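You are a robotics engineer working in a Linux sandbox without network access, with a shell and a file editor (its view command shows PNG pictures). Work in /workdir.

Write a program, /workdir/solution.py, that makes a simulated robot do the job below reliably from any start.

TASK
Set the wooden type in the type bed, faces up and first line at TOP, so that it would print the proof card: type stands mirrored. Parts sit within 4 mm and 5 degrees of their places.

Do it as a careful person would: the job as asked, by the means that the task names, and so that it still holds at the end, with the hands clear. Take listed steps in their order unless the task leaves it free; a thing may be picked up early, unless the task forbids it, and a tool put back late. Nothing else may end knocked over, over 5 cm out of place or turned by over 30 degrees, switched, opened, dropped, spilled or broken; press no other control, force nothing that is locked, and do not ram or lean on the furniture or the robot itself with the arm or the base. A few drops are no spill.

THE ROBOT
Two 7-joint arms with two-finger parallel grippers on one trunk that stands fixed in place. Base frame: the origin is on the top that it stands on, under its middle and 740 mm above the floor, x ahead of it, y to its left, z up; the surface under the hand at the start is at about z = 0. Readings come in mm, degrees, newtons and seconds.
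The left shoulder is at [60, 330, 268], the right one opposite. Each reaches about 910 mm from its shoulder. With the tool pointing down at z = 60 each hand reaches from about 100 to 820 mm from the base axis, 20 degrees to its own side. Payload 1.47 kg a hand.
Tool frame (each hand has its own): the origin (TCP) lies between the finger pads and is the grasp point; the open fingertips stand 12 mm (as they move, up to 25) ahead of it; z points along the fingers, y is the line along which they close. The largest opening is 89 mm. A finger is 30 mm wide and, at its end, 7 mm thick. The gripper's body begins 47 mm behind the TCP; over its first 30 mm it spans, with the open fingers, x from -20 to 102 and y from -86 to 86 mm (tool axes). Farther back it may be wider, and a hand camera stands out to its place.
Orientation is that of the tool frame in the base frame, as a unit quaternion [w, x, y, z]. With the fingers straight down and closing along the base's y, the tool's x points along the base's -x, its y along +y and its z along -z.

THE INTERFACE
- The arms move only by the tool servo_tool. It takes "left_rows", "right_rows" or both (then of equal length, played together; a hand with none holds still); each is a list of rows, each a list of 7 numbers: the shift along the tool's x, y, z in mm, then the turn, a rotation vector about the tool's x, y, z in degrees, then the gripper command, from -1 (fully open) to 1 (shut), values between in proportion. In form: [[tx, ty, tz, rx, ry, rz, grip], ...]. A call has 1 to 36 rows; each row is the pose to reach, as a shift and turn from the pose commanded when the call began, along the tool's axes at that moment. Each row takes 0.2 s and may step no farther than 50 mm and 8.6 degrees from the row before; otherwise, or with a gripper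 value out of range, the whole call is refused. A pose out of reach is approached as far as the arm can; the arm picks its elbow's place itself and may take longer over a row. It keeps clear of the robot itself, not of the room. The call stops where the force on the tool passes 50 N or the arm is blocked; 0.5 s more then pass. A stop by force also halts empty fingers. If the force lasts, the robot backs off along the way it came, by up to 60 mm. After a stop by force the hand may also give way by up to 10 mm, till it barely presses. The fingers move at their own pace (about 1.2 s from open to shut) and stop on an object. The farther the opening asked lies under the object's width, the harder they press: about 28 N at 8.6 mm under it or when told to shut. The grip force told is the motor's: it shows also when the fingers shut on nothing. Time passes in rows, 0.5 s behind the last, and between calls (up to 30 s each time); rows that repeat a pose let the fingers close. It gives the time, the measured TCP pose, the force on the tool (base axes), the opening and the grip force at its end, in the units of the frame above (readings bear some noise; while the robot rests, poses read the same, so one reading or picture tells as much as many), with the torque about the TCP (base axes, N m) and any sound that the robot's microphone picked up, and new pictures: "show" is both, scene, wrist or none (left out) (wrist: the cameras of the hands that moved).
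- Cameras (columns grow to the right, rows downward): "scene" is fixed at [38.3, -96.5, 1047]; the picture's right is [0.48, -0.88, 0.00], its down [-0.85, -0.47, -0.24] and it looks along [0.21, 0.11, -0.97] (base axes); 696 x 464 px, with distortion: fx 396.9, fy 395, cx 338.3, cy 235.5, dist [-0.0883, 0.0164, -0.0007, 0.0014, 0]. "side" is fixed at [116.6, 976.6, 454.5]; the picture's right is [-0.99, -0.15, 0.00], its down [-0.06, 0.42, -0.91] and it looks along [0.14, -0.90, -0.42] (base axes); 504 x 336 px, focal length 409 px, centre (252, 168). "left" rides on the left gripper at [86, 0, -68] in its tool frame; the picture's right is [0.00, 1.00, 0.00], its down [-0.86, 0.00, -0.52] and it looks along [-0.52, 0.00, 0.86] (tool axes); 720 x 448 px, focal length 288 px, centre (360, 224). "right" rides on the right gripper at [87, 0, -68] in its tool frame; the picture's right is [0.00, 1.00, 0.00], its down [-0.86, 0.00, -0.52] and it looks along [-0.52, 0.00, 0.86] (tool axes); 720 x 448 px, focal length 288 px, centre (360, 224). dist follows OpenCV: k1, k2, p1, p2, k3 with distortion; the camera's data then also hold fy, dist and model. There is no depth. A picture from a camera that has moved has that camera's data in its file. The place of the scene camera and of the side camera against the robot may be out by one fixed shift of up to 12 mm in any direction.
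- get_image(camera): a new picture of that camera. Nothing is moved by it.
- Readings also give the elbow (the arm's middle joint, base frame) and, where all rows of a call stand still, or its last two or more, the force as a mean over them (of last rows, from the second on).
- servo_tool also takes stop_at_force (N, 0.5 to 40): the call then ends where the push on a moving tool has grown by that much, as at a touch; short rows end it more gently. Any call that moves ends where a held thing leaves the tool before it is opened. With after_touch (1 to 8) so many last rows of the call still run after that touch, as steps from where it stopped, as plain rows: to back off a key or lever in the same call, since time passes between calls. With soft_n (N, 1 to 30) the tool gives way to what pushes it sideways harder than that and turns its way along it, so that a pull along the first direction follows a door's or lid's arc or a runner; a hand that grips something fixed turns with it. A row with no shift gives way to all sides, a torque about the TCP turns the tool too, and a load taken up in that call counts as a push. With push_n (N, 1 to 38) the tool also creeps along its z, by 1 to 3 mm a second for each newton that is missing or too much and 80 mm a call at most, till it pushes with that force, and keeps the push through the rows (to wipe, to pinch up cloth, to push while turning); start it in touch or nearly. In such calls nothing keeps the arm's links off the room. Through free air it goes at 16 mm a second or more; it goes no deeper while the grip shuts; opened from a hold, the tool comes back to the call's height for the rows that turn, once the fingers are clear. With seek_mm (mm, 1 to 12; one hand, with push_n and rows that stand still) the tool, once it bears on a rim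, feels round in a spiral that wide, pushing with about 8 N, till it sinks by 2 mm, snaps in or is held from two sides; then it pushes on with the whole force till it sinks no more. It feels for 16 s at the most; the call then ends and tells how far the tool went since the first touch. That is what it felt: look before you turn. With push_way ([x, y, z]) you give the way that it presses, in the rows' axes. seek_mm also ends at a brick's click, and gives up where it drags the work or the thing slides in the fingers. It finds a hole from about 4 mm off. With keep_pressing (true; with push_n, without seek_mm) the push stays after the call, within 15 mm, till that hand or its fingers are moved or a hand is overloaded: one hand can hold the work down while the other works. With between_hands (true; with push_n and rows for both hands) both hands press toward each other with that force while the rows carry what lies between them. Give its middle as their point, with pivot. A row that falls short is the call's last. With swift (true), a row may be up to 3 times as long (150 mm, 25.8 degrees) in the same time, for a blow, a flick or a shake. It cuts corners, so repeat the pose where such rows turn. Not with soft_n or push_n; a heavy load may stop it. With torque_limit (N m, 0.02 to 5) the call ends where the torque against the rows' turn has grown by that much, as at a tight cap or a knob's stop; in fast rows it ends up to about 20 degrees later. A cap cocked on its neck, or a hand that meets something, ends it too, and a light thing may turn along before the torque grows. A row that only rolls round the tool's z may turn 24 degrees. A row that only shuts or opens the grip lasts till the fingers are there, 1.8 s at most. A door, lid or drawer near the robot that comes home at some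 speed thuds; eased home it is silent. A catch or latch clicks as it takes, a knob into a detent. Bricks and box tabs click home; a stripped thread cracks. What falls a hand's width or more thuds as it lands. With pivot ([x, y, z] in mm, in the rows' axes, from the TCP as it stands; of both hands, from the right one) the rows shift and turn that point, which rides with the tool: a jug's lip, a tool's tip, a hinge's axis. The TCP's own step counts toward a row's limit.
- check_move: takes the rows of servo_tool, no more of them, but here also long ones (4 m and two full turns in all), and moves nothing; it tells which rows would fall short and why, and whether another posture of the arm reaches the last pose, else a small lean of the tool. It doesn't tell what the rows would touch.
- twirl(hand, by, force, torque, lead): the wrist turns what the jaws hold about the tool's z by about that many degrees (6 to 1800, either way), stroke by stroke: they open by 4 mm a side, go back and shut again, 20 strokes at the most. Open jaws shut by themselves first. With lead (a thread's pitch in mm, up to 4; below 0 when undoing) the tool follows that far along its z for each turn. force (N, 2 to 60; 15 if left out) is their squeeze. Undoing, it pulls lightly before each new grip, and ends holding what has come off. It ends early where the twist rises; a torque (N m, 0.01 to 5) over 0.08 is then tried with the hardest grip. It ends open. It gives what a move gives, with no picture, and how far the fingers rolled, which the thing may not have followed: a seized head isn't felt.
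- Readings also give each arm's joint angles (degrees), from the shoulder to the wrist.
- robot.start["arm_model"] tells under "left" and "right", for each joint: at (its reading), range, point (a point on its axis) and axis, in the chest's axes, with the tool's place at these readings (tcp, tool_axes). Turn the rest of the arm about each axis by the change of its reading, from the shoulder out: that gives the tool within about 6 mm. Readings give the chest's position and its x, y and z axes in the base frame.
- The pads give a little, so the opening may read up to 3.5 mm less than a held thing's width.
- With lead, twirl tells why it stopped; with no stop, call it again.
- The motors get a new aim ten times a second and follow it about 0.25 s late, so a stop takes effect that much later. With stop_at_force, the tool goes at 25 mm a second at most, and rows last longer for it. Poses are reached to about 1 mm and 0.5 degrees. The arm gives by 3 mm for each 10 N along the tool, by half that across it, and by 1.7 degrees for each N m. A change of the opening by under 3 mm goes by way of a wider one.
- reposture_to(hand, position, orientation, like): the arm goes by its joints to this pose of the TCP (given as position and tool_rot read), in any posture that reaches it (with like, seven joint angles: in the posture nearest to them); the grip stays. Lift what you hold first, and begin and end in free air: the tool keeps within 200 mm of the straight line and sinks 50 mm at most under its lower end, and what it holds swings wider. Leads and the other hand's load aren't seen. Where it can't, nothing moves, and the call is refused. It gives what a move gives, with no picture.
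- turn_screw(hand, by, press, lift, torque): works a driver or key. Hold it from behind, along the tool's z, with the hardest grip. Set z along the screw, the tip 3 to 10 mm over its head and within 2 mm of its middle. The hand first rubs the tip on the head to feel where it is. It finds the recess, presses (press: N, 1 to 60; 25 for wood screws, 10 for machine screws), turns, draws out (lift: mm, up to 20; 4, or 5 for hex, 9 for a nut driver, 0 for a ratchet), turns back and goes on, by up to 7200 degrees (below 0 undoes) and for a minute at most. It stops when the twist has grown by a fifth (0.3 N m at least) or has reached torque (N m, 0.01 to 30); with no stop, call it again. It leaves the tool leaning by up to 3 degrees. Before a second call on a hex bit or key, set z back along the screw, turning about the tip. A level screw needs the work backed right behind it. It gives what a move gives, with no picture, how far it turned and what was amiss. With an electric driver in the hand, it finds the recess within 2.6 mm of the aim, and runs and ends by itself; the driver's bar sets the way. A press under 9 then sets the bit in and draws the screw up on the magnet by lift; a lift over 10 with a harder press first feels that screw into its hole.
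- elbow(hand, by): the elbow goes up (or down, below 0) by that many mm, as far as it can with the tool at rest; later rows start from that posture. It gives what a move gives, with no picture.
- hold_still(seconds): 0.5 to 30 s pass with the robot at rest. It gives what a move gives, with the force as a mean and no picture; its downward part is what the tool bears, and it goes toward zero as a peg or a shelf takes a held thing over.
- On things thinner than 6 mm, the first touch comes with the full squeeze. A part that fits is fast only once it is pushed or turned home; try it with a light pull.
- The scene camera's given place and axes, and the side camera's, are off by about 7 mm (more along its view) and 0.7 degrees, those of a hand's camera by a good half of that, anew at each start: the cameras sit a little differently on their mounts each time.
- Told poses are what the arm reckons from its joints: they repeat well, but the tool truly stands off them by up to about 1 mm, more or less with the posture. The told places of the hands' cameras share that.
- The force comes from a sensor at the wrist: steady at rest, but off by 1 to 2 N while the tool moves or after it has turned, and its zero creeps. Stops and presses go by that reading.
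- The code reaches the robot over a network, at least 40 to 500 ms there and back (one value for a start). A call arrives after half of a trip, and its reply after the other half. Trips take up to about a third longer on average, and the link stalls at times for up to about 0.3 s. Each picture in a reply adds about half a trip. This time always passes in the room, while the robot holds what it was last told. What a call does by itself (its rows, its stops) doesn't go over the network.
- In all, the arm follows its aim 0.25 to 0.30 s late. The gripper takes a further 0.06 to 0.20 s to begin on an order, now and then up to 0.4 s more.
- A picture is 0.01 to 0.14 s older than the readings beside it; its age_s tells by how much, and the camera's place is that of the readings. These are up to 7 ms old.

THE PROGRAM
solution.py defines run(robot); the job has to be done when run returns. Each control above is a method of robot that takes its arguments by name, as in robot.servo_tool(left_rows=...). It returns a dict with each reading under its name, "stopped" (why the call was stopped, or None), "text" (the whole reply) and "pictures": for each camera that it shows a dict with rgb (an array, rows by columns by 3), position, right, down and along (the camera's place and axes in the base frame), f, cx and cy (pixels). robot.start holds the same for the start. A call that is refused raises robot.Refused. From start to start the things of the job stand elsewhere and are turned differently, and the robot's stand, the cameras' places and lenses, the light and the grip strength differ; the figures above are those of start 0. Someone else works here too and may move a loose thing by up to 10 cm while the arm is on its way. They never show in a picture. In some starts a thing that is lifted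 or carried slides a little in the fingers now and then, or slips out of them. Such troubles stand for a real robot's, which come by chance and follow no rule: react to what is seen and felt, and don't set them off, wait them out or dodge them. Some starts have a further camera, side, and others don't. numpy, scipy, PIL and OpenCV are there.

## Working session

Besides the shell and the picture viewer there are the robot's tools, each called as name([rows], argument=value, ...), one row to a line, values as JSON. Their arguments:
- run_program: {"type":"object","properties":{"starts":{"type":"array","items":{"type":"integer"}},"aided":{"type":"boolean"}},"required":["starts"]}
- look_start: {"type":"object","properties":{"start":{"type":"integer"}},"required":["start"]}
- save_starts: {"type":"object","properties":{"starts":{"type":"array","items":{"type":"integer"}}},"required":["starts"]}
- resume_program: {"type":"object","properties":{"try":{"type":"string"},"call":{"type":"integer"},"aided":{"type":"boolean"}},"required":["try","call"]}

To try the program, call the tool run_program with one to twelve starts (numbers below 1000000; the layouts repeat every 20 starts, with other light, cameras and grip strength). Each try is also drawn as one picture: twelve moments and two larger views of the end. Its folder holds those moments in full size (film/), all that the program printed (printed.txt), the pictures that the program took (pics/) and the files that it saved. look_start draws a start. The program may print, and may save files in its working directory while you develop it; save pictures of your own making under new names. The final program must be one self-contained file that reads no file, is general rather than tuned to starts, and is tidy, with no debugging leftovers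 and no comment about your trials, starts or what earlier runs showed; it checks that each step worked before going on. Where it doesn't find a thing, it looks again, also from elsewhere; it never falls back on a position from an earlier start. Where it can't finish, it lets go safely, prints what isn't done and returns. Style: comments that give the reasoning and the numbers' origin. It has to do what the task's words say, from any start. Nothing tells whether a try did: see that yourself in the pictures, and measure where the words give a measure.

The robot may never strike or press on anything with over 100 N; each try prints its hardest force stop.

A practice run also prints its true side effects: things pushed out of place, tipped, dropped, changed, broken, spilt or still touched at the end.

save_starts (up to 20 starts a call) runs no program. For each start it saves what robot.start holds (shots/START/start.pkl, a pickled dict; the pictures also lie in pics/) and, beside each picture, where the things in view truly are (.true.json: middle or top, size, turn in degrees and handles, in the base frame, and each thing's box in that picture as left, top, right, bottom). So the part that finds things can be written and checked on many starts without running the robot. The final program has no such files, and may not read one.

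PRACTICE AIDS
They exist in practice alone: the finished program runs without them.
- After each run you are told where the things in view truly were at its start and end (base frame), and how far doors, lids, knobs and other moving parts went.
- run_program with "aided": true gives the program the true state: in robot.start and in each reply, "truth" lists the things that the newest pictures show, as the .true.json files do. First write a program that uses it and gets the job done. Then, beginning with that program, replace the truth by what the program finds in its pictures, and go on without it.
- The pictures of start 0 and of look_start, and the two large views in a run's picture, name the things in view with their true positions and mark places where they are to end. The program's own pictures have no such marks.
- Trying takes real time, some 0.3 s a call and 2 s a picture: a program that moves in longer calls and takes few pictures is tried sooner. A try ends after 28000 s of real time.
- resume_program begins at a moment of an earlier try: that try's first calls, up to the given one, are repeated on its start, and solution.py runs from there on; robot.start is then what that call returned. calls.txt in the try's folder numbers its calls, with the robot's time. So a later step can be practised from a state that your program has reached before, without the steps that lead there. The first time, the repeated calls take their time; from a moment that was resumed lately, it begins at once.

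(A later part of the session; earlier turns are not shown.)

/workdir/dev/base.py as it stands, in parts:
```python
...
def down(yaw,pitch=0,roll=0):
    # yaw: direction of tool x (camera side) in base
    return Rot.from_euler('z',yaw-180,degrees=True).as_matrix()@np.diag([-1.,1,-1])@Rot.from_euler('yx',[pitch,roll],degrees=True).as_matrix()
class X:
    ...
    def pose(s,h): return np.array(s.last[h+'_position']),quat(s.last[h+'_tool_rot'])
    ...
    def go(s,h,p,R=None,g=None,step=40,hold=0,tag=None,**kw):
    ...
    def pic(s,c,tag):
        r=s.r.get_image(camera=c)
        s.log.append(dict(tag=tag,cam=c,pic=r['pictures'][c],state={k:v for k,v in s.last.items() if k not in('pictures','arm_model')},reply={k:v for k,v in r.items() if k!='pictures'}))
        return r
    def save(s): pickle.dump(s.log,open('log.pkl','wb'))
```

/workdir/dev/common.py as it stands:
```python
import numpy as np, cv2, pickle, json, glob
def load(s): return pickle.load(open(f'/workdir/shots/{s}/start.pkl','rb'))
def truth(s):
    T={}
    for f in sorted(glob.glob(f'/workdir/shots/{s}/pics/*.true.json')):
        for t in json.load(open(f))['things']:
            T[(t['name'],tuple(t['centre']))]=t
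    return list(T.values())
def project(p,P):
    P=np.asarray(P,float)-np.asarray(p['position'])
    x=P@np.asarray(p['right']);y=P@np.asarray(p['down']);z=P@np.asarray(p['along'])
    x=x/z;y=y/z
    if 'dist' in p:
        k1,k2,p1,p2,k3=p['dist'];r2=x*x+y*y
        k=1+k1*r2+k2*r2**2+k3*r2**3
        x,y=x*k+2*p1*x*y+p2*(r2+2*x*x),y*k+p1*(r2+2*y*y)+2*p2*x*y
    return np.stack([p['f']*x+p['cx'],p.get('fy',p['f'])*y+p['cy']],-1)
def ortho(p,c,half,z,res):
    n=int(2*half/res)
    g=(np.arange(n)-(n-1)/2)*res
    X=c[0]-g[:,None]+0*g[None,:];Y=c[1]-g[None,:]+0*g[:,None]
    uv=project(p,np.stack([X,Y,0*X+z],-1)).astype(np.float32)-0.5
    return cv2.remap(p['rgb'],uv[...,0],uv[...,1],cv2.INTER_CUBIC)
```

```bash
cd /workdir/dev; cat > kin0.py <<'E'
import numpy as np
def rz(a):
    c,s=np.cos(a),np.sin(a);o=np.ones_like(c);z=0*o
    return np.stack([c,-s,z,s,c,z,z,z,o],-1).reshape(np.shape(a)+(3,3))
def ry(a):
    c,s=np.cos(a),np.sin(a);o=np.ones_like(c);z=0*o
    return np.stack([c,z,s,z,o,z,-s,z,c],-1).reshape(np.shape(a)+(3,3))
OFF=[(0,0,0),(0,0,0),(0,0,0),(52.5,0,293),(-77.5,0,342.5),(0,0,0),(-76,0,97)]
SG={'left':np.array([-1,1,-1,1,-1,1,-1]),'right':np.ones(7)}
SH={'left':np.array([60,330,268.]),'right':np.array([60,-330,268.])}
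def frames(h,q):
    q=np.radians(np.asarray(q,float)*SG[h]);R=np.eye(3);p=SH[h];F=[(R,p)]
    for i in range(7):
        p=p+R@np.array(OFF[i],float);R=R@(ry if i%2 else rz)(q[...,i]);F.append((R,p))
    F.append((R@np.diag([-1.,-1,1]),p+R@np.array([0,0,150.])))
    return F
E
cat > carve.py <<'E'
from common import *
from kin0 import *
from PIL import Image, ImageDraw
V=[]
for s in range(20):
    d=load(s)
    for c in ('scene','side'):
        p=d['pictures'][c]; im=p['rgb'].astype(np.float32)
        g=np.stack(np.meshgrid(np.linspace(100,450,20),np.linspace(-400,400,30),[0]),-1).reshape(-1,3)
        uv=project(p,g).astype(int); ok=(uv>=0).all(1)&(uv<im.shape[1::-1]).all(1)
        t=np.median(im[uv[ok,1],uv[ok,0]],0); n=im/t
        m=((n.min(2)>1.12)&(n.max(2)/(n.min(2)+1e-3)<1.25))|((n.min(2)>0.7)&(n[...,0]/(n[...,2]+1e-3)>1.06)&(n.max(2)/(n.min(2)+1e-3)<1.3))
        m=cv2.morphologyEx(m.astype(np.uint8),cv2.MORPH_CLOSE,np.ones((5,5)))
        V.append((d,p,m))
box={0:(-120,120,-120,120,-268,-100),1:(-120,120,-160,160,-130,80),2:(-120,120,-160,160,-80,240),3:(-100,160,-160,160,170,370),4:(-160,100,-160,160,-80,220),5:(-120,120,-160,160,-200,80),6:(-160,80,-120,120,-80,130)}
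tiles=[]
for k,b in box.items():
    ax=[np.arange(b[2*i],b[2*i+1],5.) for i in range(3)]
    G=np.stack(np.meshgrid(*ax,indexing='ij'),-1); sh=G.shape[:3]; G=G.reshape(-1,3)
    hit=np.zeros(len(G));n=np.zeros(len(G))
    for d,p,m in V:
        for h in SG:
            R,o=frames(h,d[h+'_joint angles'])[k]
            P=G@R.T+o
            uv=project(p,P).astype(int); ok=(uv>=0).all(1)&(uv<m.shape[::-1]).all(1)&((P-p['position'])@p['along']>50)
            hit[ok]+=m[uv[ok,1],uv[ok,0]];n[ok]+=1
    f=(hit/np.maximum(n,1)).reshape(sh); print(k,f.max())
    f=np.clip((f-(f.max()-0.22))/0.22,0,1)
    row=[]
    for a,(i,j) in ((1,(0,2)),(0,(1,2))):
        t=Image.new('RGB',(340,340),(0,0,60)); I=Image.fromarray((f.max(a).T[::-1]*255).astype(np.uint8)); I=I.resize((I.width*5,I.height*5)); t.paste(I,(0,0)); D=ImageDraw.Draw(t)
        for v in range(-300,400,50):
            x=v-b[2*i]+2;y=I.height-(v-b[4])-3
            D.line([x,0,x,340],fill=(200,0,0) if v==0 else (0,90,0));D.line([0,y,340,y],fill=(200,0,0) if v==0 else (0,90,0));D.text((x,328),str(v));D.text((310,y),str(v))
        D.text((2,2),f'link{k} '+'xy'[i]+'z',fill=(255,255,0));row.append(np.array(t))
    tiles.append(np.hstack(row))
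tiles.append(0*tiles[0])
Image.fromarray(np.vstack([np.hstack(tiles[i:i+2]) for i in range(0,8,2)])).save('../out/z.png')
E
python3 carve.py
```

```text
0 1.0
1 1.0
2 1.0
3 1.0
4 1.0
5 1.0
6 1.0
```

View /workdir/out/z.png

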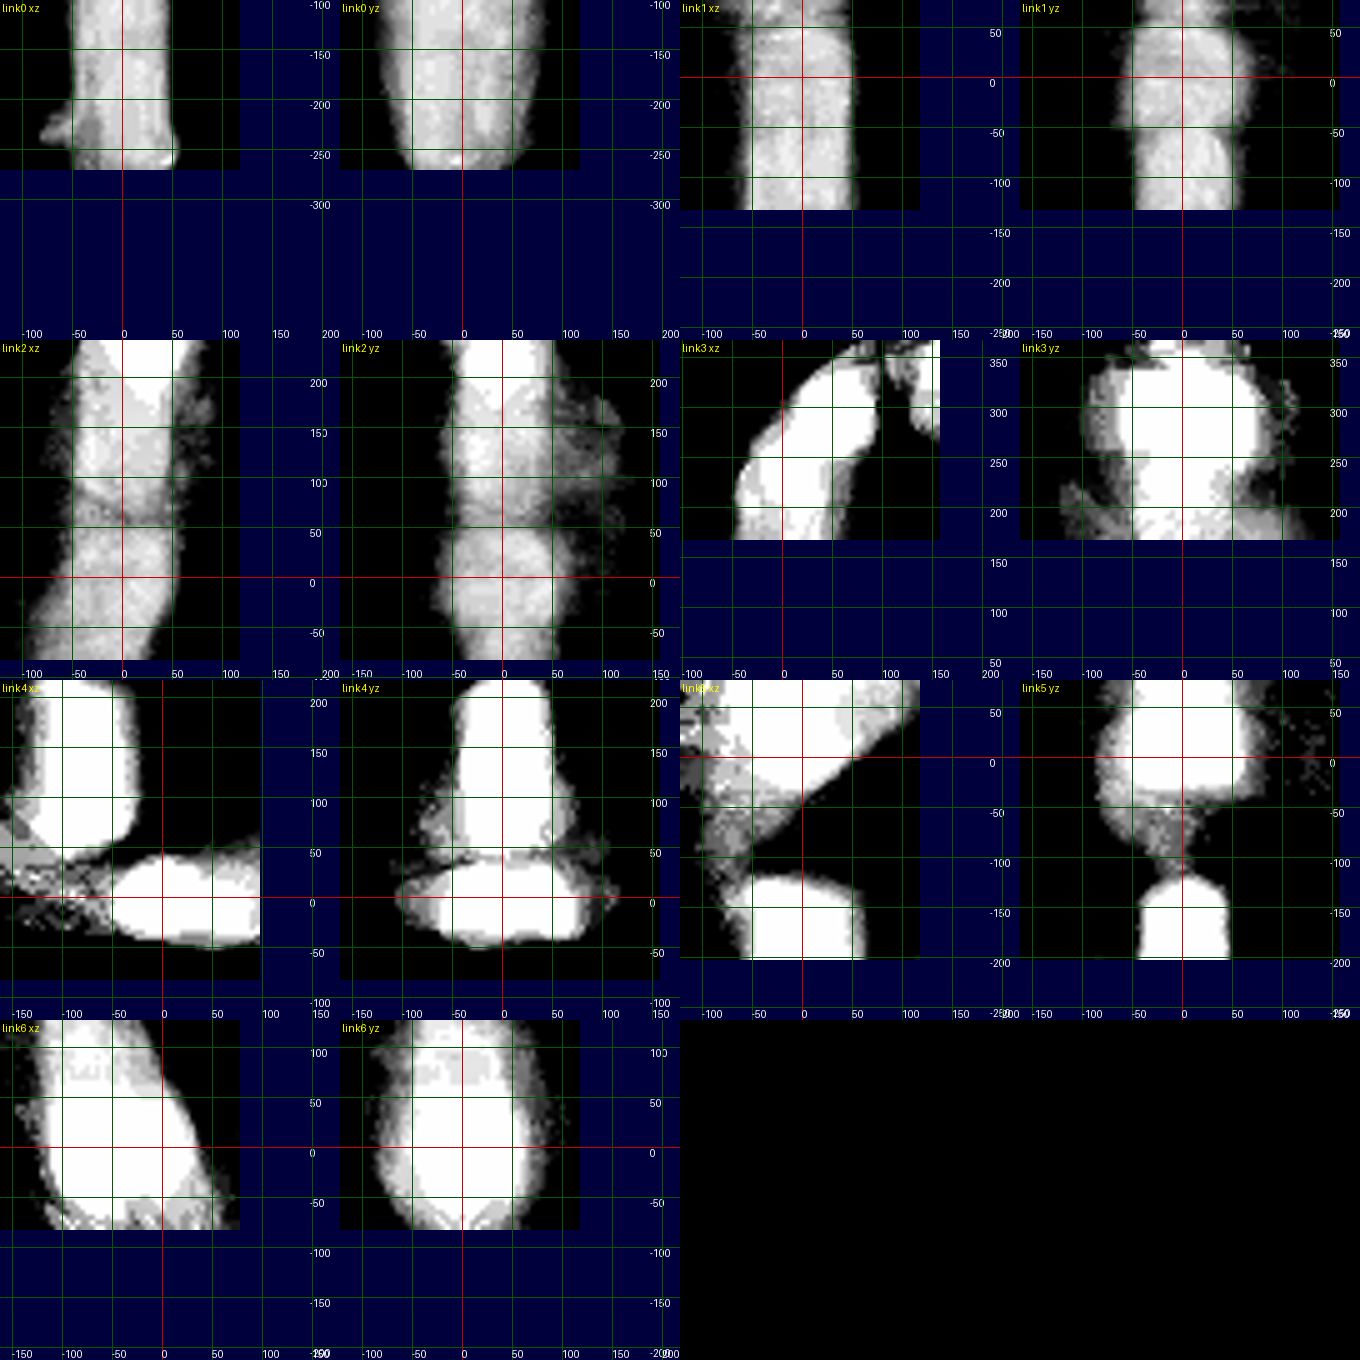

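```bash
cd /workdir/dev; sed -i 's/P=G@R.T+o/P=(G*[1,SG[h][0],1])@R.T+o/; s/box={0:(-120,120,-120,120,-268,-100),1:(-120,120,-160,160,-130,80)/box={1:(-120,120,-160,160,-200,80)/; s/,6:(-160,80,-120,120,-80,130)}/,6:(-160,80,-120,120,-80,130),8:(-120,120,-120,120,-220,30)}/' carve.py; python3 carve.py >/dev/null; python3 -c "
from PIL import Image
i=Image.open('../out/z.png');i.resize((1088,1088),Image.LANCZOS).save('../out/z.png')"
```

```text
(no output)
```

View /workdir/out/z.png

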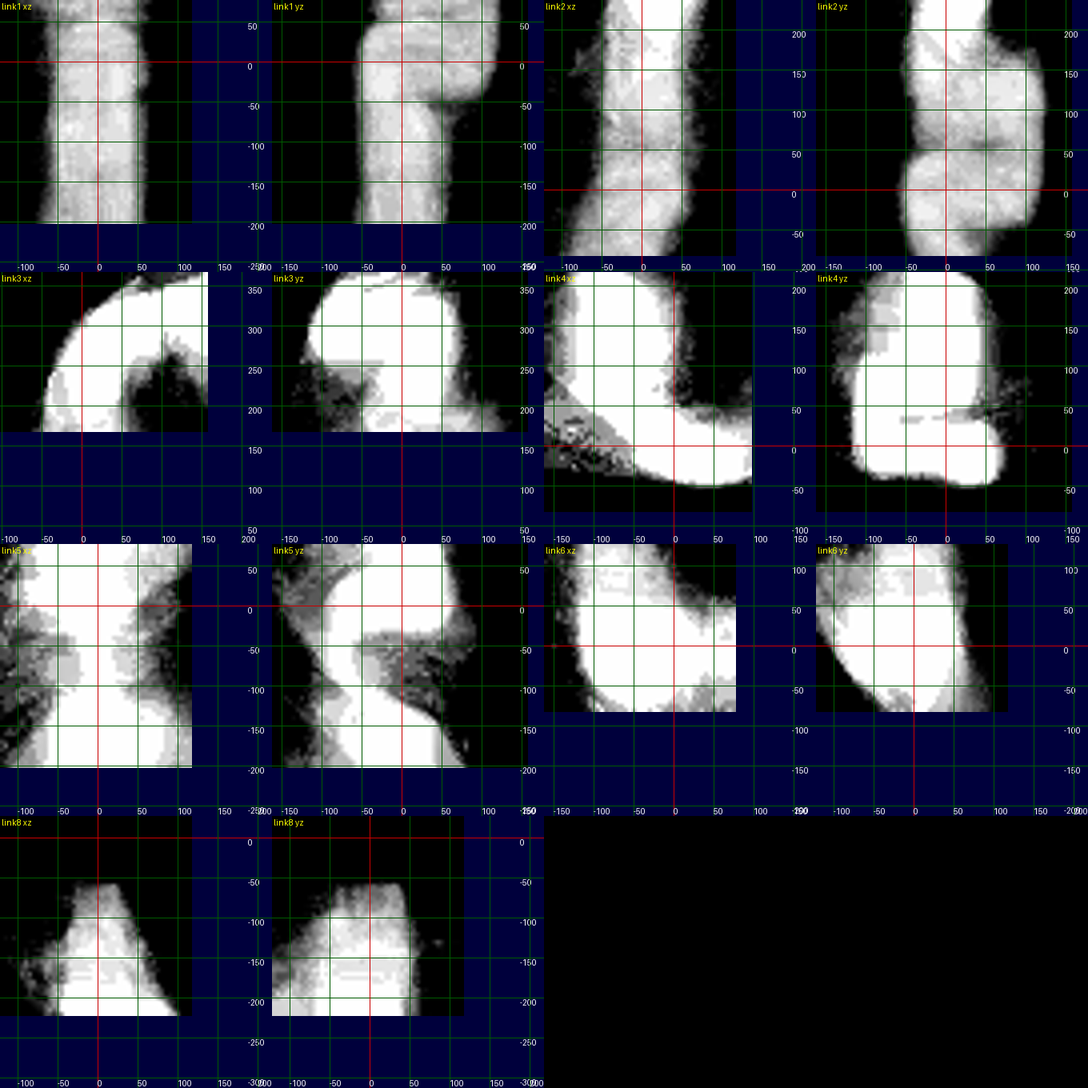

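```bash
cd /workdir/dev; cat > carve2.py <<'E'
from common import *
from kin0 import *
from PIL import Image, ImageDraw
V=[]
for s in range(20):
    d=load(s)
    for c in ('scene','side'):
        p=d['pictures'][c]; im=p['rgb'].astype(np.float32)
        g=np.stack(np.meshgrid(np.linspace(100,450,20),np.linspace(-400,400,30),[0]),-1).reshape(-1,3)
        uv=project(p,g).astype(int); ok=(uv>=0).all(1)&(uv<im.shape[1::-1]).all(1)
        t=np.median(im[uv[ok,1],uv[ok,0]],0); n=im/t
        m=((n.min(2)>1.15)&(n.max(2)/(n.min(2)+1e-3)<1.25))
        dk=(n.max(2)<0.72)&(n[...,2]>n[...,0]*0.85)
        V.append((d,p,m,dk))
tiles=[]
for k,b in {'mast':(-150,100,-100,100,0,330),'tool':(-120,120,-120,120,-220,30)}.items():
    ax=[np.arange(b[2*i],b[2*i+1],5.) for i in range(3)]
    G=np.stack(np.meshgrid(*ax,indexing='ij'),-1); sh=G.shape[:3]; G=G.reshape(-1,3)
    hit=np.zeros(len(G));n=np.zeros(len(G))
    for d,p,m,dk in V:
        for h in SG:
            R,o=frames(h,d[h+'_joint angles'])[8]
            P=G@R.T+o if k=='tool' else G
            uv=project(p,P).astype(int); ok=(uv>=0).all(1)&(uv<m.shape[::-1]).all(1)&((P-p['position'])@p['along']>50)
            hit[ok]+=dk[uv[ok,1],uv[ok,0]]+(m[uv[ok,1],uv[ok,0]] if k=='tool' else 0);n[ok]+=~m[uv[ok,1],uv[ok,0]] if k=='mast' else 1
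    f=(hit/np.maximum(n,10)).reshape(sh)
    f=np.clip((f-0.6)/0.3,0,1)
    for a,(i,j) in ((1,(0,2)),(0,(1,2))):
        t=Image.new('RGB',(290,345),(0,0,60)); I=Image.fromarray((f.max(a).T[::-1]*255).astype(np.uint8)); I=I.resize((I.width*5,I.height*5)); t.paste(I,(0,0)); D=ImageDraw.Draw(t)
        for v in range(-300,400,50):
            x=v-b[2*i]+2;y=I.height-(v-b[4])-3
            D.line([x,0,x,340],fill=(200,0,0) if v==0 else (0,90,0));D.line([0,y,340,y],fill=(200,0,0) if v==0 else (0,90,0));D.text((x,333),str(v));D.text((260,y),str(v))
        D.text((2,2),f'{k} '+'xy'[i]+'z',fill=(255,255,0));tiles.append(np.array(t))
Image.fromarray(np.hstack(tiles)).save('../out/z.png')
E
python3 carve2.py
cat >> kin0.py <<'E'
LIM=np.array([[-175,175],[-116,118],[-175,175],[-3,181],[-175,175],[-95,178],[-175,175.]])
def ik(h,p,R,q7=np.arange(-170,171,5.)):
    a7=np.radians(q7*SG[h][6])
    R6=R@np.diag([-1.,-1,1])@rz(-a7)
    W=np.asarray(p)-SH[h]-R6@np.array([-76,0,247.])
    D=np.linalg.norm(W,axis=1);w=W/D[:,None]
    L1,L2=np.hypot(52.5,293),np.hypot(77.5,342.5)
    out=[]
    with np.errstate(invalid='ignore'):
        a4=np.arccos((D**2-L1**2-L2**2)/(2*L1*L2))+np.arctan2(52.5,293)+np.arctan2(77.5,342.5)
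        W4=(np.array([52.5,0,293])@ry(a4)+[-77.5,0,342.5])/D[:,None]
        w6=np.einsum('nij,ni->nj',R6,w)
        for s5 in (0,1):
            a5=np.arcsin(-w6[:,1]/W4[:,0])
            if s5: a5=np.pi-a5
            a6=np.arctan2(W4[:,0]*np.cos(a5),W4[:,2])-np.arctan2(w6[:,0],w6[:,2])
            R3=R6@ry(-a6)@rz(-a5)@ry(-a4)
            for s2 in (1,-1):
                a2=s2*np.arccos(R3[:,2,2]);a1=np.arctan2(s2*R3[:,1,2],s2*R3[:,0,2]);a3=np.arctan2(s2*R3[:,2,1],-s2*R3[:,2,0])
                out.append(np.stack([a1,a2,a3,a4,a5,a6,a7],1))
    q=(np.degrees(np.vstack(out))*SG[h]+180)%360-180
    return q[((q>LIM[:,0]+3)&(q<LIM[:,1]-3)).all(1)]
E
python3 -c "
from kin0 import *; from base import down
np.set_printoptions(suppress=True,precision=0,linewidth=150)
for r in (115,160,200):
  Q=ik('right',(60+r,-330,25),down(20),np.arange(-170,171,30.))
  F=frames('right',Q); k=(F[4][1][:,2]>400)&(abs(Q[:,2])<90)
  print(r,abs(F[8][1]-(60+r,-330,25)).max(),abs(F[8][0]-down(20)).max()); print(np.hstack([Q,F[4][1]])[k])
"
```

```text
115 2.8421709430404007e-13 7.216449660063518e-16
[[  42.  -14.  -31.  171.  161.  -22. -170.   60. -367.  563.]
 [  69.  -22.  -47.  175.  141.  -26. -140.   68. -418.  552.]
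 [ -69.  -22.   47.  175. -141.  -26.  100.   68. -242.  552.]
 [ -42.  -14.   31.  171. -161.  -22.  130.   60. -293.  563.]]
160 3.694822225952521e-13 9.700218668709353e-16
[[  75.   -9.  -66.  163.  158.  -23. -170.  100. -366.  561.]
 [  88.  -21.  -70.  167.  135.  -28. -140.  106. -418.  549.]
 [  99.  -52.  -79.  173.  107.  -53. -110.  146. -543.  458.]
 [ -99.  -52.   79.  173. -107.  -53.   70.  146. -117.  458.]
 [ -88.  -21.   70.  167. -135.  -28.  100.  106. -242.  549.]
 [ -75.   -9.   66.  163. -158.  -23.  130.  100. -294.  561.]]
200 6.252776074688882e-13 1.3877787807814457e-15
[[ -67.   10.   75.  155.  156.  -24. -170.  132. -368.  554.]
 [  67.   10.  -75.  155. -156.  -24.  130.  132. -292.  554.]
 [ 104.  -23.  -88.  159.  131.  -31. -140.  137. -426.  539.]
 [-104.  -23.   88.  159. -131.  -31.  100.  137. -234.  539.]]
```

View /workdir/out/z.png

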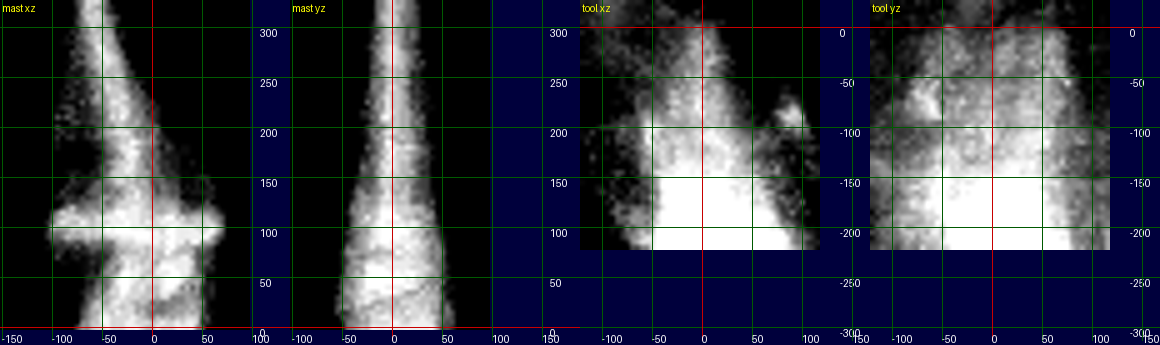

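```bash
cd /workdir; cat >> dev/base.py <<'E'
def canon(h,p,R):
    Q=ik(h,p,R,np.arange(-171,171.1,1.)); F=frames(h,Q)
    c=abs(Q[:,2])+abs(Q[:,4])+1000*(F[4][1][:,2]<300)
    return Q[c.argmin()]
def repo(x,h,p,R,q=None,tag=None):
    if q is None: q=canon(h,p,R)
    a=Rot.from_matrix(R).as_quat(); t=time.time(); c0=x.last['clock']; q0=np.array(x.last[h+'_joint angles'])
    try: x.last=x.r.reposture_to(hand=h,position=[*map(float,p)],orientation=[float(a[3]),*map(float,a[:3])],like=[*map(float,q)])
    except x.r.Refused as e:
        print('REFUSED',p,np.round(q),e); return False
    p1,R1=x.pose(h)
    print(f"repo {h} dt={x.last['clock']-c0:.1f} rt={time.time()-t:.1f} dq={abs(q-q0).max():.0f} err={np.round(p1-p,1)} qerr={np.round(x.last[h+'_joint angles']-q,1)} {x.last['stopped']}")
    if tag: x.pic(h,tag)
    return True
np.set_printoptions(suppress=True,linewidth=200)
E
cat dev/kin0.py dev/base.py > solution.py; cat >> solution.py <<'E'
def run(robot):
    x=X(robot); T=robot.start['truth']
    try:
        repo(x,'right',(300,-560,250),down(-45)); print(x.last['text'][-300:])
        B=np.array([338,-78,0.])
        repo(x,'left',(300,200,250),down(-30))
        for yaw in (90,30,-30,-90,-150,-200):
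            for z,pitch,off in ((130,0,0),(110,25,-60),(70,0,0)):
                a=np.radians(yaw)
                repo(x,'left',B+[off*np.cos(a),off*np.sin(a),z],down(yaw,pitch))
                x.last=robot.hold_still(seconds=0.5); x.pic('left','bed')
        repo(x,'left',B+[0,0,60],down(-90))
        print('steps')
        for st in (0,0,.2,.2,.2,.2,-.2,-.2,-.2,-.2,.5,-.5,1,-1):
            x.last=robot.servo_tool(left_rows=[[st,st,0,0,0,st,-1]]); a=x.pose('left')[0]
            x.last=robot.hold_still(seconds=0.5); print(st,a,x.pose('left')[0],x.last['left_tool_rot'])
        for d,g,z0 in (((0,0),1,35),((30,0),1,45),((0,93),1,45),((-135,0),1,32),((-150,0),.18,31),((-150,0),-.1,30),((-170,0),-.5,27),((-175,0),-1,20)):
            x.go('left',B+[*d,48],down(-90),g=g,hold=6)
            x.go('left',B+[*d,z0],down(-90),hold=2)
            r=x.go('left',B+[*d,z0-14],down(-90),step=.5,stop_at_force=3)
            x.last=r=robot.hold_still(seconds=0.5); print('TOUCH',d,g,r['left_position'],r['left_contact_force'])
            x.last=r=robot.servo_tool(left_rows=[[0,0,1,0,0,0,g]]*3); print('   +1',r['left_position'],r['left_contact_force'],r['stopped'])
            x.pic('left','touch')
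            x.go('left',B+[*d,48],down(-90))
        x.go('left',B+[0,100,150],down(-90),g=-1)
        seen=set()
        for h in ('left','right'):
            for t in T:
                c=np.array(t['centre'])*[1,1,0]
                if 'block' not in t['name'] or t['name'] in seen or (c[1]>50)!=(h=='left') : continue
                hh=h
                if np.linalg.norm((c-SH[h])[:2])<200: continue
                seen.add(t['name']); b=np.degrees(np.arctan2(*(c-SH[h])[1::-1]))
                for k,(dy,pitch,off,z) in enumerate(((-120,0,-10,70),(-120,35,-85,62),(120,35,-85,62),(120,0,-10,70))):
                    a=np.radians(b+dy)
                    if 'letter i' in t['name'] or 'letter t' in t['name']: a=np.radians(-90 if dy<0 else 90)
                    repo(x,h,c+[off*np.cos(a),off*np.sin(a),z],down(np.degrees(a),pitch))
                    x.last=robot.hold_still(seconds=0.5); x.pic(h,('block',t))
            if h=='left':
                t=[t for t in T if 'letter c' in t['name']][0]; c=np.array(t['centre'])*[1,1,0]
                repo(x,h,(300,0,150),down(-60))
                for k,(yaw,pitch,off,z) in enumerate(((90,0,-10,70),(90,35,-85,62),(-170,35,-85,62),(-200,0,-10,70))):
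                    a=np.radians(yaw)
                    repo(x,h,c+[off*np.cos(a),off*np.sin(a),z],down(yaw,pitch))
                    x.last=robot.hold_still(seconds=0.5); x.pic(h,('block',t))
                repo(x,h,(300,0,150),down(-60))
                repo(x,'left',(300,560,250),down(45))
        t=[t for t in T if 'letter h' in t['name'] and t['centre'][1]<0][0]; c=np.array(t['centre'])*[1,1,0]
        R=down(t['yaw']); repo(x,'right',c+[0,0,100],R)
        x.go('right',c+[0,0,60],R,g=-.15,hold=4,tag='grasp'); x.go('right',c+[0,0,35],R,hold=2,tag='grasp')
        x.go('right',c+[0,0,35],R,g=1,hold=5,tag='grasp'); x.go('right',c+[0,0,75],R,hold=2,tag='grasp')
        x.go('right',B+[0,0,75],down(-90),hold=2,tag='grasp');x.go('right',B+[0,0,51],down(-90),hold=2,tag='grasp')
        x.pic('scene','grasp');x.pic('side','grasp')
    finally:
        x.save()
E
```

```text
(no output)
```

run_program(starts=[16], aided=true)

```text
start 16: the program crashed; ended at 345 s after 230 calls; force stops 0; side effects: none; picture: runs/004_start16/film.png
truly, at the start (base frame, mm): letter c type block middle [212.0, -273.0, 12.0], turned -56.0 degrees; letter r type block middle [167.0, 24.0, 12.0], turned 64.0 degrees; letter a type block middle [309.0, -334.0, 12.0], turned 147.0 degrees; letter f type block middle [539.0, -324.0, 12.0], turned -74.0 degrees; letter t type block middle [471.0, 91.0, 12.0], turned -128.0 degrees; letter w type block middle [477.0, 205.0, 12.0], turned -111.0 degrees; letter i type block middle [479.0, -101.0, 12.0], turned -75.0 degrees; letter t type block middle [460.0, -470.0, 12.0], turned -58.0 degrees; letter h type block middle [336.0, 316.0, 12.0], turned -84.0 degrees; heart type block middle [304.0, 147.0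, 12.0], turned -133.0 degrees; letter h type block middle [410.0, -319.0, 12.0], turned -136.0 degrees; letter e type block middle [363.0, 158.0, 12.0], turned -171.0 degrees; letter a type block middle [427.0, 313.0, 12.0], turned -76.0 degrees; letter r type block middle [245.0, 214.0, 12.0], turned 162.0 degrees; letter t type block middle [367.0, -490.0, 12.0], turned -65.0 degrees; proof card middle [624.0, -56.0, 107.0], turned -89.0 degrees
truly, at the end (base frame, mm): letter c type block middle [212.0, -273.0, 12.0], turned -56.0 degrees; letter r type block middle [167.0, 24.0, 12.0], turned 64.0 degrees; letter a type block middle [309.0, -334.0, 12.0], turned 147.0 degrees; letter f type block middle [539.0, -324.0, 12.0], turned -74.0 degrees; letter t type block middle [467.0, 89.0, 12.0], turned -119.0 degrees; letter w type block middle [477.0, 205.0, 12.0], turned -111.0 degrees; letter i type block middle [479.0, -101.0, 12.0], turned -75.0 degrees; letter t type block middle [460.0, -470.0, 12.0], turned -58.0 degrees; letter h type block middle [336.0, 316.0, 12.0], turned -84.0 degrees; heart type block middle [310.0, 151.0, 12.0], turned -132.0 degrees; letter h type block middle [410.0, -319.0, 12.0], turned -136.0 degrees; letter e type block middle [361.0, 159.0, 12.0], turned -172.0 degrees; letter a type block middle [427.0, 313.0, 12.0], turned -76.0 degrees; letter r type block middle [245.0, 214.0, 12.0], turned 162.0 degrees; letter t type block middle [367.0, -490.0, 12.0], turned -65.0 degrees; proof card middle [629.0, -54.0, 107.0], turned -91.0 degrees
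1  0.2  0.2] qerr=[-1.3 -0.1  1.3  0.   1.3 -0.1 -0.9] None
repo left dt=5.9 rt=3.6 dq=243 err=[-0.4 -0.1  0. ] qerr=[ 3.2  0.2 -3.3 -0.2 -1.3  0.3  1. ] None
repo left dt=1.8 rt=1.1 dq=37 err=[0.3 0.2 0.3] qerr=[-1.3  0.2  1.3 -0.3 -0.6  0.2  0.4] None
repo left dt=7.3 rt=4.9 dq=316 err=[0.2 0.3 0.1] qerr=[ 0.6  0.  -0.6 -0.   0.2 -0.1 -0.4] None
repo left dt=1.8 rt=1.3 dq=36 err=[0.5 0.1 0.6] qerr=[-1.7 -0.1  1.8  0.1  0.8 -0.2 -0.6] None
repo left dt=5.9 rt=3.6 dq=243 err=[-0.5  0.4  0. ] qerr=[ 3.4  0.  -3.5 -0.  -0.5  0.2  0.4] None
repo left dt=1.9 rt=1.5 dq=37 err=[ 0.1 -0.2 -0.1] qerr=[ 1.6  0.1 -1.8 -0.1  0.8  0.2 -0.4] None
repo left dt=7.2 rt=4.3 dq=310 err=[ 0.2 -0.3  0.2] qerr=[ 1.9 -0.  -2.1  0.1  0.9 -0.4 -0.7] None
repo left dt=1.9 rt=1.2 dq=37 err=[ 0.  -0.2 -0.2] qerr=[ 4.4  0.2 -4.4 -0.2 -0.9  0.2  0.8] None
repo left dt=5.8 rt=3.8 dq=243 err=[-0.1  0.1 -0.2] qerr=[ 11.6  -0.  -11.7   0.   -0.4  -0.2   0.2] None
repo left dt=2.0 rt=1.4 dq=42 err=[-0.3  0.1  0.1] qerr=[-0.8 -0.   0.9  0.1 -0.5 -0.1  0.4] None
repo left dt=7.1 rt=6.0 dq=308 err=[0.2 0.6 0.2] qerr=[ 1.5  0.1 -1.7  0.   0.4 -0.2 -0.6] None
repo left dt=1.9 rt=1.3 dq=38 err=[-0.6  0.1 -0.4] qerr=[ 4.8  0.1 -4.8  0.  -0.4  0.   0.4] None
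repo left dt=5.9 rt=3.7 dq=244 err=[-0.1  0.   0.2] qerr=[ 0.1  0.1  0.1 -0.  -0.1  0.   0.1] None
repo left dt=1.9 rt=1.3 dq=40 err=[ 0.6 -0.2  0.2] qerr=[ 6.4 -0.1 -6.4  0.1  0.5  0.  -0.3] None
repo left dt=7.5 rt=4.6 dq=324 err=[-0.  -0.4 -0.3] qerr=[-3.6  0.2  3.5 -0.  -0.1  0.   0.1] None
repo left dt=2.0 rt=1.5 dq=40 err=[ 0.3 -0.  -0.4] qerr=[-0.8  0.1  0.8  0.2  1.  -0.4 -0.7] None
repo left dt=3.7 rt=2.2 dq=128 err=[ 0.3 -0.6  0.2] qerr=[-1.5  0.   1.6 -0.1  0.3 -0.1 -0.3] None
REFUSED [ 212. -283.   70.] [ 76.  41.  -0.  85.   0.  54. 166.] it found no way there; nothing moved
Traceback (most recent call last):
  File "solution.py", line 129, in run
    repo(x,h,c+[off*np.cos(a),off*np.sin(a),z],down(yaw,pitch))
    ~~~~^^^^^^^^^^^^^^^^^^^^^^^^^^^^^^^^^^^^^^^^^^^^^^^^^^^^^^^
  File "solution.py", line 76, in repo
    if q is None: q=canon(h,p,R)
                    ~~~~~^^^^^^^
  File "solution.py", line 74, in canon
    return Q[c.argmin()]
             ~~~~~~~~^^
ValueError: attempt to get argmin of an empty sequence
```

```bash
cd /workdir/runs/004_start16; grep -v "^repo" printed.txt | grep -v "stop=None" | cut -c1-260 | head -60; grep "^repo" printed.txt | grep -v None
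```

```text
tact_force: [0.1, 0.0, 0.1]
right_ft_torque: [0.14, 0.01, 0.0]
right_width: 88.8
right_grasp_force: 0.0
right_joint angles: [-44.9, -27.9, 0.9, 139.7, 0.6, 68.1, 0.6]
right_elbow: [-4.1, -264.9, 552.0]
chest position: [-0.0, 0.1, 267.9]
chest axes: [[1.0, 0.0, 0.0], [0.0, 1.0, 0.0], [0.0, 0.0, 1.0]]
steps
0 [338.  -78.1  59.9] [338.  -78.1  59.9] [0.0, -0.707, 0.707, 0.001]
0 [338.  -78.1  59.9] [338.  -78.1  59.9] [0.0, -0.707, 0.707, 0.001]
0.2 [338.  -78.1  59.9] [338.  -78.1  59.9] [0.0, -0.707, 0.707, 0.001]
0.2 [338.  -78.2  59.9] [338.  -78.1  59.9] [0.0, -0.704, 0.71, 0.001]
0.2 [338.  -78.1  59.8] [338.  -78.1  59.9] [0.0, -0.704, 0.71, 0.001]
0.2 [336.9 -79.1  59.7] [337.  -79.1  59.7] [0.0, -0.704, 0.71, 0.001]
-0.2 [337.  -79.1  59.7] [336.9 -79.1  59.7] [0.0, -0.704, 0.71, 0.001]
-0.2 [338.2 -78.2  59.5] [338.1 -78.2  59.5] [0.0, -0.704, 0.71, 0.001]
-0.2 [338.1 -78.2  59.5] [338.1 -78.3  59.5] [0.0, -0.707, 0.707, 0.001]
-0.2 [338.1 -78.3  59.5] [338.1 -78.3  59.5] [0.0, -0.707, 0.707, 0.001]
0.5 [338.  -78.3  59.5] [338.1 -78.3  59.4] [0.0, -0.704, 0.71, 0.001]
-0.5 [338.1 -78.2  59.4] [338.1 -78.3  59.4] [0.0, -0.707, 0.707, 0.001]
1 [336.9 -79.3  59.5] [337.  -79.2  59.5] [0.0, -0.701, 0.713, 0.001]
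-1 [338.1 -78.   59.6] [338.  -78.1  59.6] [0.0, -0.707, 0.707, 0.001]
go left n=28 t=106.7 rt=2.3 pos=[338.5 -78.   30.6] err=[0.5 0.  9.6] rerr=[ 0.08  0.24 -0.  ] F=[-0.1, 0.0, 0.5] w=0.0 gf=17.8 stop=stopped in row 13 (left hand): the force on the tool changed by as much as was asked; the commanded pose now lies on the row's 
TOUCH (0, 0) 1 [338.5, -78.1, 30.6] [0.0, -0.2, 0.3]
   +1 [338.6, -78.3, 30.6] [-0.1, 0.1, 2.6] None
go left n=29 t=118.0 rt=5.4 pos=[367.9 -78.4  38.3] err=[-0.1 -0.4  7.3] rerr=[ 0.08  0.24 -0.  ] F=[0.0, 0.2, 0.5] w=0.0 gf=17.7 stop=stopped in row 18 (left hand): the force on the tool changed by as much as was asked; the commanded pose now lies on the row'
TOUCH (30, 0) 1 [367.9, -78.5, 38.3] [0.0, 0.0, 0.2]
   +1 [368.1, -78.6, 38.3] [0.0, 0.1, 2.6] None
go left n=29 t=129.4 rt=3.8 pos=[338.   14.7  38.4] err=[ 0.  -0.3  7.4] rerr=[ 0.08  0.08 -0.16] F=[-0.2, 0.2, 0.5] w=0.0 gf=18.3 stop=stopped in row 17 (left hand): the force on the tool changed by as much as was asked; the commanded pose now lies on the row
TOUCH (0, 93) 1 [338.1, 15.6, 38.3] [0.0, 0.2, 0.4]
   +1 [338.2, 15.5, 38.3] [-0.6, 0.7, 2.7] None
go left n=29 t=141.6 rt=4.8 pos=[203.4 -77.7  24.3] err=[0.4 0.3 6.3] rerr=[-0.08 -0.08  0.16] F=[0.2, -0.2, 0.6] w=0.0 gf=17.8 stop=stopped in row 17 (left hand): the force on the tool changed by as much as was asked; the commanded pose now lies on the row's 
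TOUCH (-135, 0) 1 [203.4, -77.7, 24.3] [0.3, -0.2, 0.6]
   +1 [203.4, -77.8, 24.3] [-0.1, 0.6, 2.8] None
go left n=30 t=152.8 rt=3.3 pos=[187.8 -78.1  24.5] err=[-0.2 -0.1  7.5] rerr=[ 0.   0.  -0.4] F=[0.1, 0.0, 0.3] w=36.0 gf=0.1 stop=stopped in row 17 (left hand): the force on the tool changed by as much as was asked; the commanded pose now lies on the row's l
TOUCH (-150, 0) 0.18 [187.8, -78.1, 24.5] [0.1, 0.1, 0.2]
   +1 [187.9, -78.2, 24.5] [-0.2, 1.2, 2.6] None
go left n=29 t=164.1 rt=3.3 pos=[187.9 -78.   23.1] err=[-0.1  0.   7.1] rerr=[ 0.   0.  -0.4] F=[-0.1, 0.2, 0.7] w=48.8 gf=0.2 stop=stopped in row 18 (left hand): the force on the tool changed by as much as was asked; the commanded pose now lies on the row's 
TOUCH (-150, 0) -0.1 [187.9, -78.0, 23.1] [-0.1, 0.0, 0.2]
   +1 [187.9, -78.1, 23.1] [-0.2, 0.7, 2.6] None
go left n=29 t=175.6 rt=3.1 pos=[167.6 -77.8  19.4] err=[-0.4  0.2  6.4] rerr=[-0.16 -0.   -0.32] F=[-0.2, 0.0, 0.3] w=66.8 gf=0.0 stop=stopped in row 18 (left hand): the force on the tool changed by as much as was asked; the commanded pose now lies on the row
TOUCH (-170, 0) -0.5 [167.6, -77.9, 19.4] [-0.1, 0.1, 0.3]
   +1 [167.7, -78.0, 19.4] [-0.4, 0.7, 2.5] None
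go left n=30 t=187.0 rt=3.2 pos=[163.1 -77.6  12.3] err=[0.1 0.4 6.3] rerr=[-0.16 -0.    0.16] F=[0.1, -0.1, 0.3] w=88.8 gf=0.1 stop=stopped in row 19 (left hand): the force on the tool changed by as much as was asked; the commanded pose now lies on the row's 
TOUCH (-175, 0) -1 [163.1, -77.6, 12.3] [0.2, -0.1, 0.4]
   +1 [163.1, -77.9, 12.2] [-0.6, 0.7, 3.1] None
REFUSED [ 212. -283.   70.] [ 76.  41.  -0.  85.   0.  54. 166.] it found no way there; nothing moved
Traceback (most recent call last):
  File "solution.py", line 129, in run
    repo(x,h,c+[off*np.cos(a),off*np.sin(a),z],down(yaw,pitch))
    ~~~~^^^^^^^^^^^^^^^^^^^^^^^^^^^^^^^^^^^^^^^^^^^^^^^^^^^^^^^
  File "solution.py", line 76, in repo
    if q is None: q=canon(h,p,R)
                    ~~~~~^^^^^^^
  File "solution.py", line 74, in canon
```

```bash
cd /workdir/dev; cat > ba.py <<'E'
from common import *
from base import quat
from scipy.spatial.transform import Rotation as Rot
from scipy.optimize import least_squares
from scipy.ndimage import map_coordinates
np.set_printoptions(suppress=True,precision=2,linewidth=170)
log=pickle.load(open('../runs/004_start16/log.pkl','rb'))
V=[l for l in log if l['tag']=='bed']
def cam(l,he,dv=np.zeros(6)):
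    p=l['pic'];R=np.array([p['right'],p['down'],p['along']]).T
    he=he+dv
    R2=R@Rot.from_rotvec(np.radians(he[3:])).as_matrix()
    return dict(position=p['position']+R@he[:3],right=R2[:,0],down=R2[:,1],along=R2[:,2],f=p['f'],cx=360,cy=224,rgb=p['rgb'])
def edges(g):
    rects=[(g[0],g[1],g[2],g[3],1),(g[4],g[5],g[6],g[7],1),(-g[8],g[8],-g[9],g[9],1),(g[10],g[11],g[12],g[13],-1)]
    P=[];N=[];O=[]
    for x0,x1,y0,y1,s in rects:
        for a,b,n,k in (((x0,y0),(x1,y0),(0,1),40),((x0,y1),(x1,y1),(0,-1),40),((x0,y0),(x0,y1),(1,0),14),((x1,y0),(x1,y1),(-1,0),14)):
            t=np.linspace(.1,.9,k)[:,None] if k==40 or s<0 else np.linspace(.25,.75,k)[:,None]
            P.append(np.array(a)*(1-t)+np.array(b)*t);N.append(np.tile(np.array(n)*s,(k,1)));O+=[s<0]*k
    return np.vstack(P),np.vstack(N),np.array(O)
def world(x,c):
    P,N,O=edges(x[9:23]);R=Rot.from_euler('z',x[8],degrees=True).as_matrix()[:2,:2]
    P=P@R.T+x[6:8];N=N@R.T
    return P,N,O
if __name__=='__main__':
  for mode in ('blue','lin','chroma'):
    x=np.r_[np.zeros(6),338,-78,-90.5,-78,78,42,80,-78,78,-80,-42,82,19,-104,104,-102,110,6,np.zeros(6*len(V))]
    for it,rng in enumerate((12,8,5,3,2.5,2.5)):
        M=[]
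        for i,l in enumerate(V):
            c=cam(l,x[:6],x[24+6*i:30+6*i]);P,N,O=world(x,c)
            face=((c['position'][:2]-P)*N).sum(1)>0
            z=np.where(face,x[23],14.)
            u=project(c,np.c_[P,z]);T=np.c_[-N[:,1],N[:,0]];t=project(c,np.c_[P+T*.1,z])-u;t/=np.linalg.norm(t,axis=1)[:,None]
            n=np.c_[-t[:,1],t[:,0]];n*=np.sign(((project(c,np.c_[P+N*.1,z])-u)*n).sum(1))[:,None]
            im=l['pic']['rgb'].astype(np.float32)
            f={'blue':im[...,2],'lin':(im[...,2]/100)**2.2*60,'chroma':im[...,2]-im[...,0]}[mode if it>2 else 'blue'];f=cv2.GaussianBlur(f,(0,0),0.8)
            s=np.arange(-rng,rng+.01,.25);S=u[:,None]+s[None,:,None]*n[:,None]-.5
            pr=map_coordinates(f,[S[...,1],S[...,0]],order=3,cval=np.nan,mode='nearest');g=np.gradient(pr,axis=1)*4
            k=g[:,1:-1].argmax(1)+1;r=np.arange(len(k));a,b,d=g[r,k-1],g[r,k],g[r,k+1]
            off=s[k]+.25*np.clip((a-d)/(2*(a-2*b+d)-1e-9),-1,1)
            ok=(b>5)&(u>5).all(1)&(u<(715,443)).all(1)&~(O&face)&~((u[:,1]>275)&(abs(u[:,0]-360)>100))
            M.append((ok,face,u+off[:,None]*n,n))
        def res(x):
            o=[]
            for i,l in enumerate(V):
                c=cam(l,x[:6],x[24+6*i:30+6*i]);P,N,O=world(x,c);ok,face,m,n=M[i]
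                o.append(((project(c,np.c_[P,np.where(face,x[23],14.)])-m)*n).sum(1)[ok])
            return np.r_[np.concatenate(o),(x[24:].reshape(-1,6)*[.4,.4,.4,2,2,2]).ravel()*(5 if it<2 else 1)]
        r=least_squares(res,x,loss='soft_l1',f_scale=.3,max_nfev=8);x=r.x
    print(mode,np.median(abs(r.fun)),x[:9],x[9:24]);
    if mode=='blue': print(x[24:].reshape(-1,6).std(0)); np.save('ba.npy',x)
E
time python3 ba.py
```

```text
blue 0.1625716511777949 [ -0.91  -1.39   2.51  -0.3    0.1    0.1  328.86 -71.45 -90.18] [ -78.44   78.33   42.14   79.89  -78.66   78.66  -79.76  -41.93   82.46   18.91 -103.77  103.96 -101.67  111.96    6.65]
[0.51 0.49 0.43 0.12 0.1  0.04]
lin 0.19554704409498375 [ -1.09  -1.52   4.21  -0.33   0.12   0.09 328.13 -70.94 -90.18] [ -77.51   77.46   41.96   79.06  -77.93   77.97  -79.05  -41.7    81.66   18.65 -102.9   103.06 -100.87  110.88    6.61]
chroma 0.19227137202347144 [ -0.9   -1.8    3.01  -0.38   0.12  -0.06 328.78 -71.14 -90.  ] [ -78.96   78.63   41.83   80.35  -79.     78.87  -80.1   -41.53   82.71   19.47 -103.29  103.6  -101.31  111.79    6.09]
real	1m22.643s
user	1m36.160s
sys	0m0.654s
```

```bash
cd /workdir/dev; python3 -c "
from ba import *
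from PIL import Image
x=np.load('ba.npy')
B=[l for l in log if l['tag'][0]=='block']
T=[ortho(cam(l,x[:6]),l['tag'][1]['centre'],33,23,0.4) for l in B]
print(len(T))
Image.fromarray(np.hstack([np.vstack(T[i:i+4]) for i in range(0,32,4)])).save('../out/z.png')
"
```

```text
29Traceback (most recent call last):
  File "<string>", line 8, in <module>
    Image.fromarray(np.hstack([np.vstack(T[i:i+4]) for i in range(0,32,4)])).save('../out/z.png')
                    ~~~~~~~~~^^^^^^^^^^^^^^^^^^^^^^^^^^^^^^^^^^^^^^^^^^^^^^
    return _nx.concatenate(arrs, 1, dtype=dtype, casting=casting)
           ~~~~~~~~~~~~~~~^^^^^^^^^^^^^^^^^^^^^^^^^^^^^^^^^^^^^^^
ValueError: all the input array dimensions except for the concatenation axis must match exactly, but along dimension 0, the array at index 0 has size 660 and the array at index 7 has size 165
```

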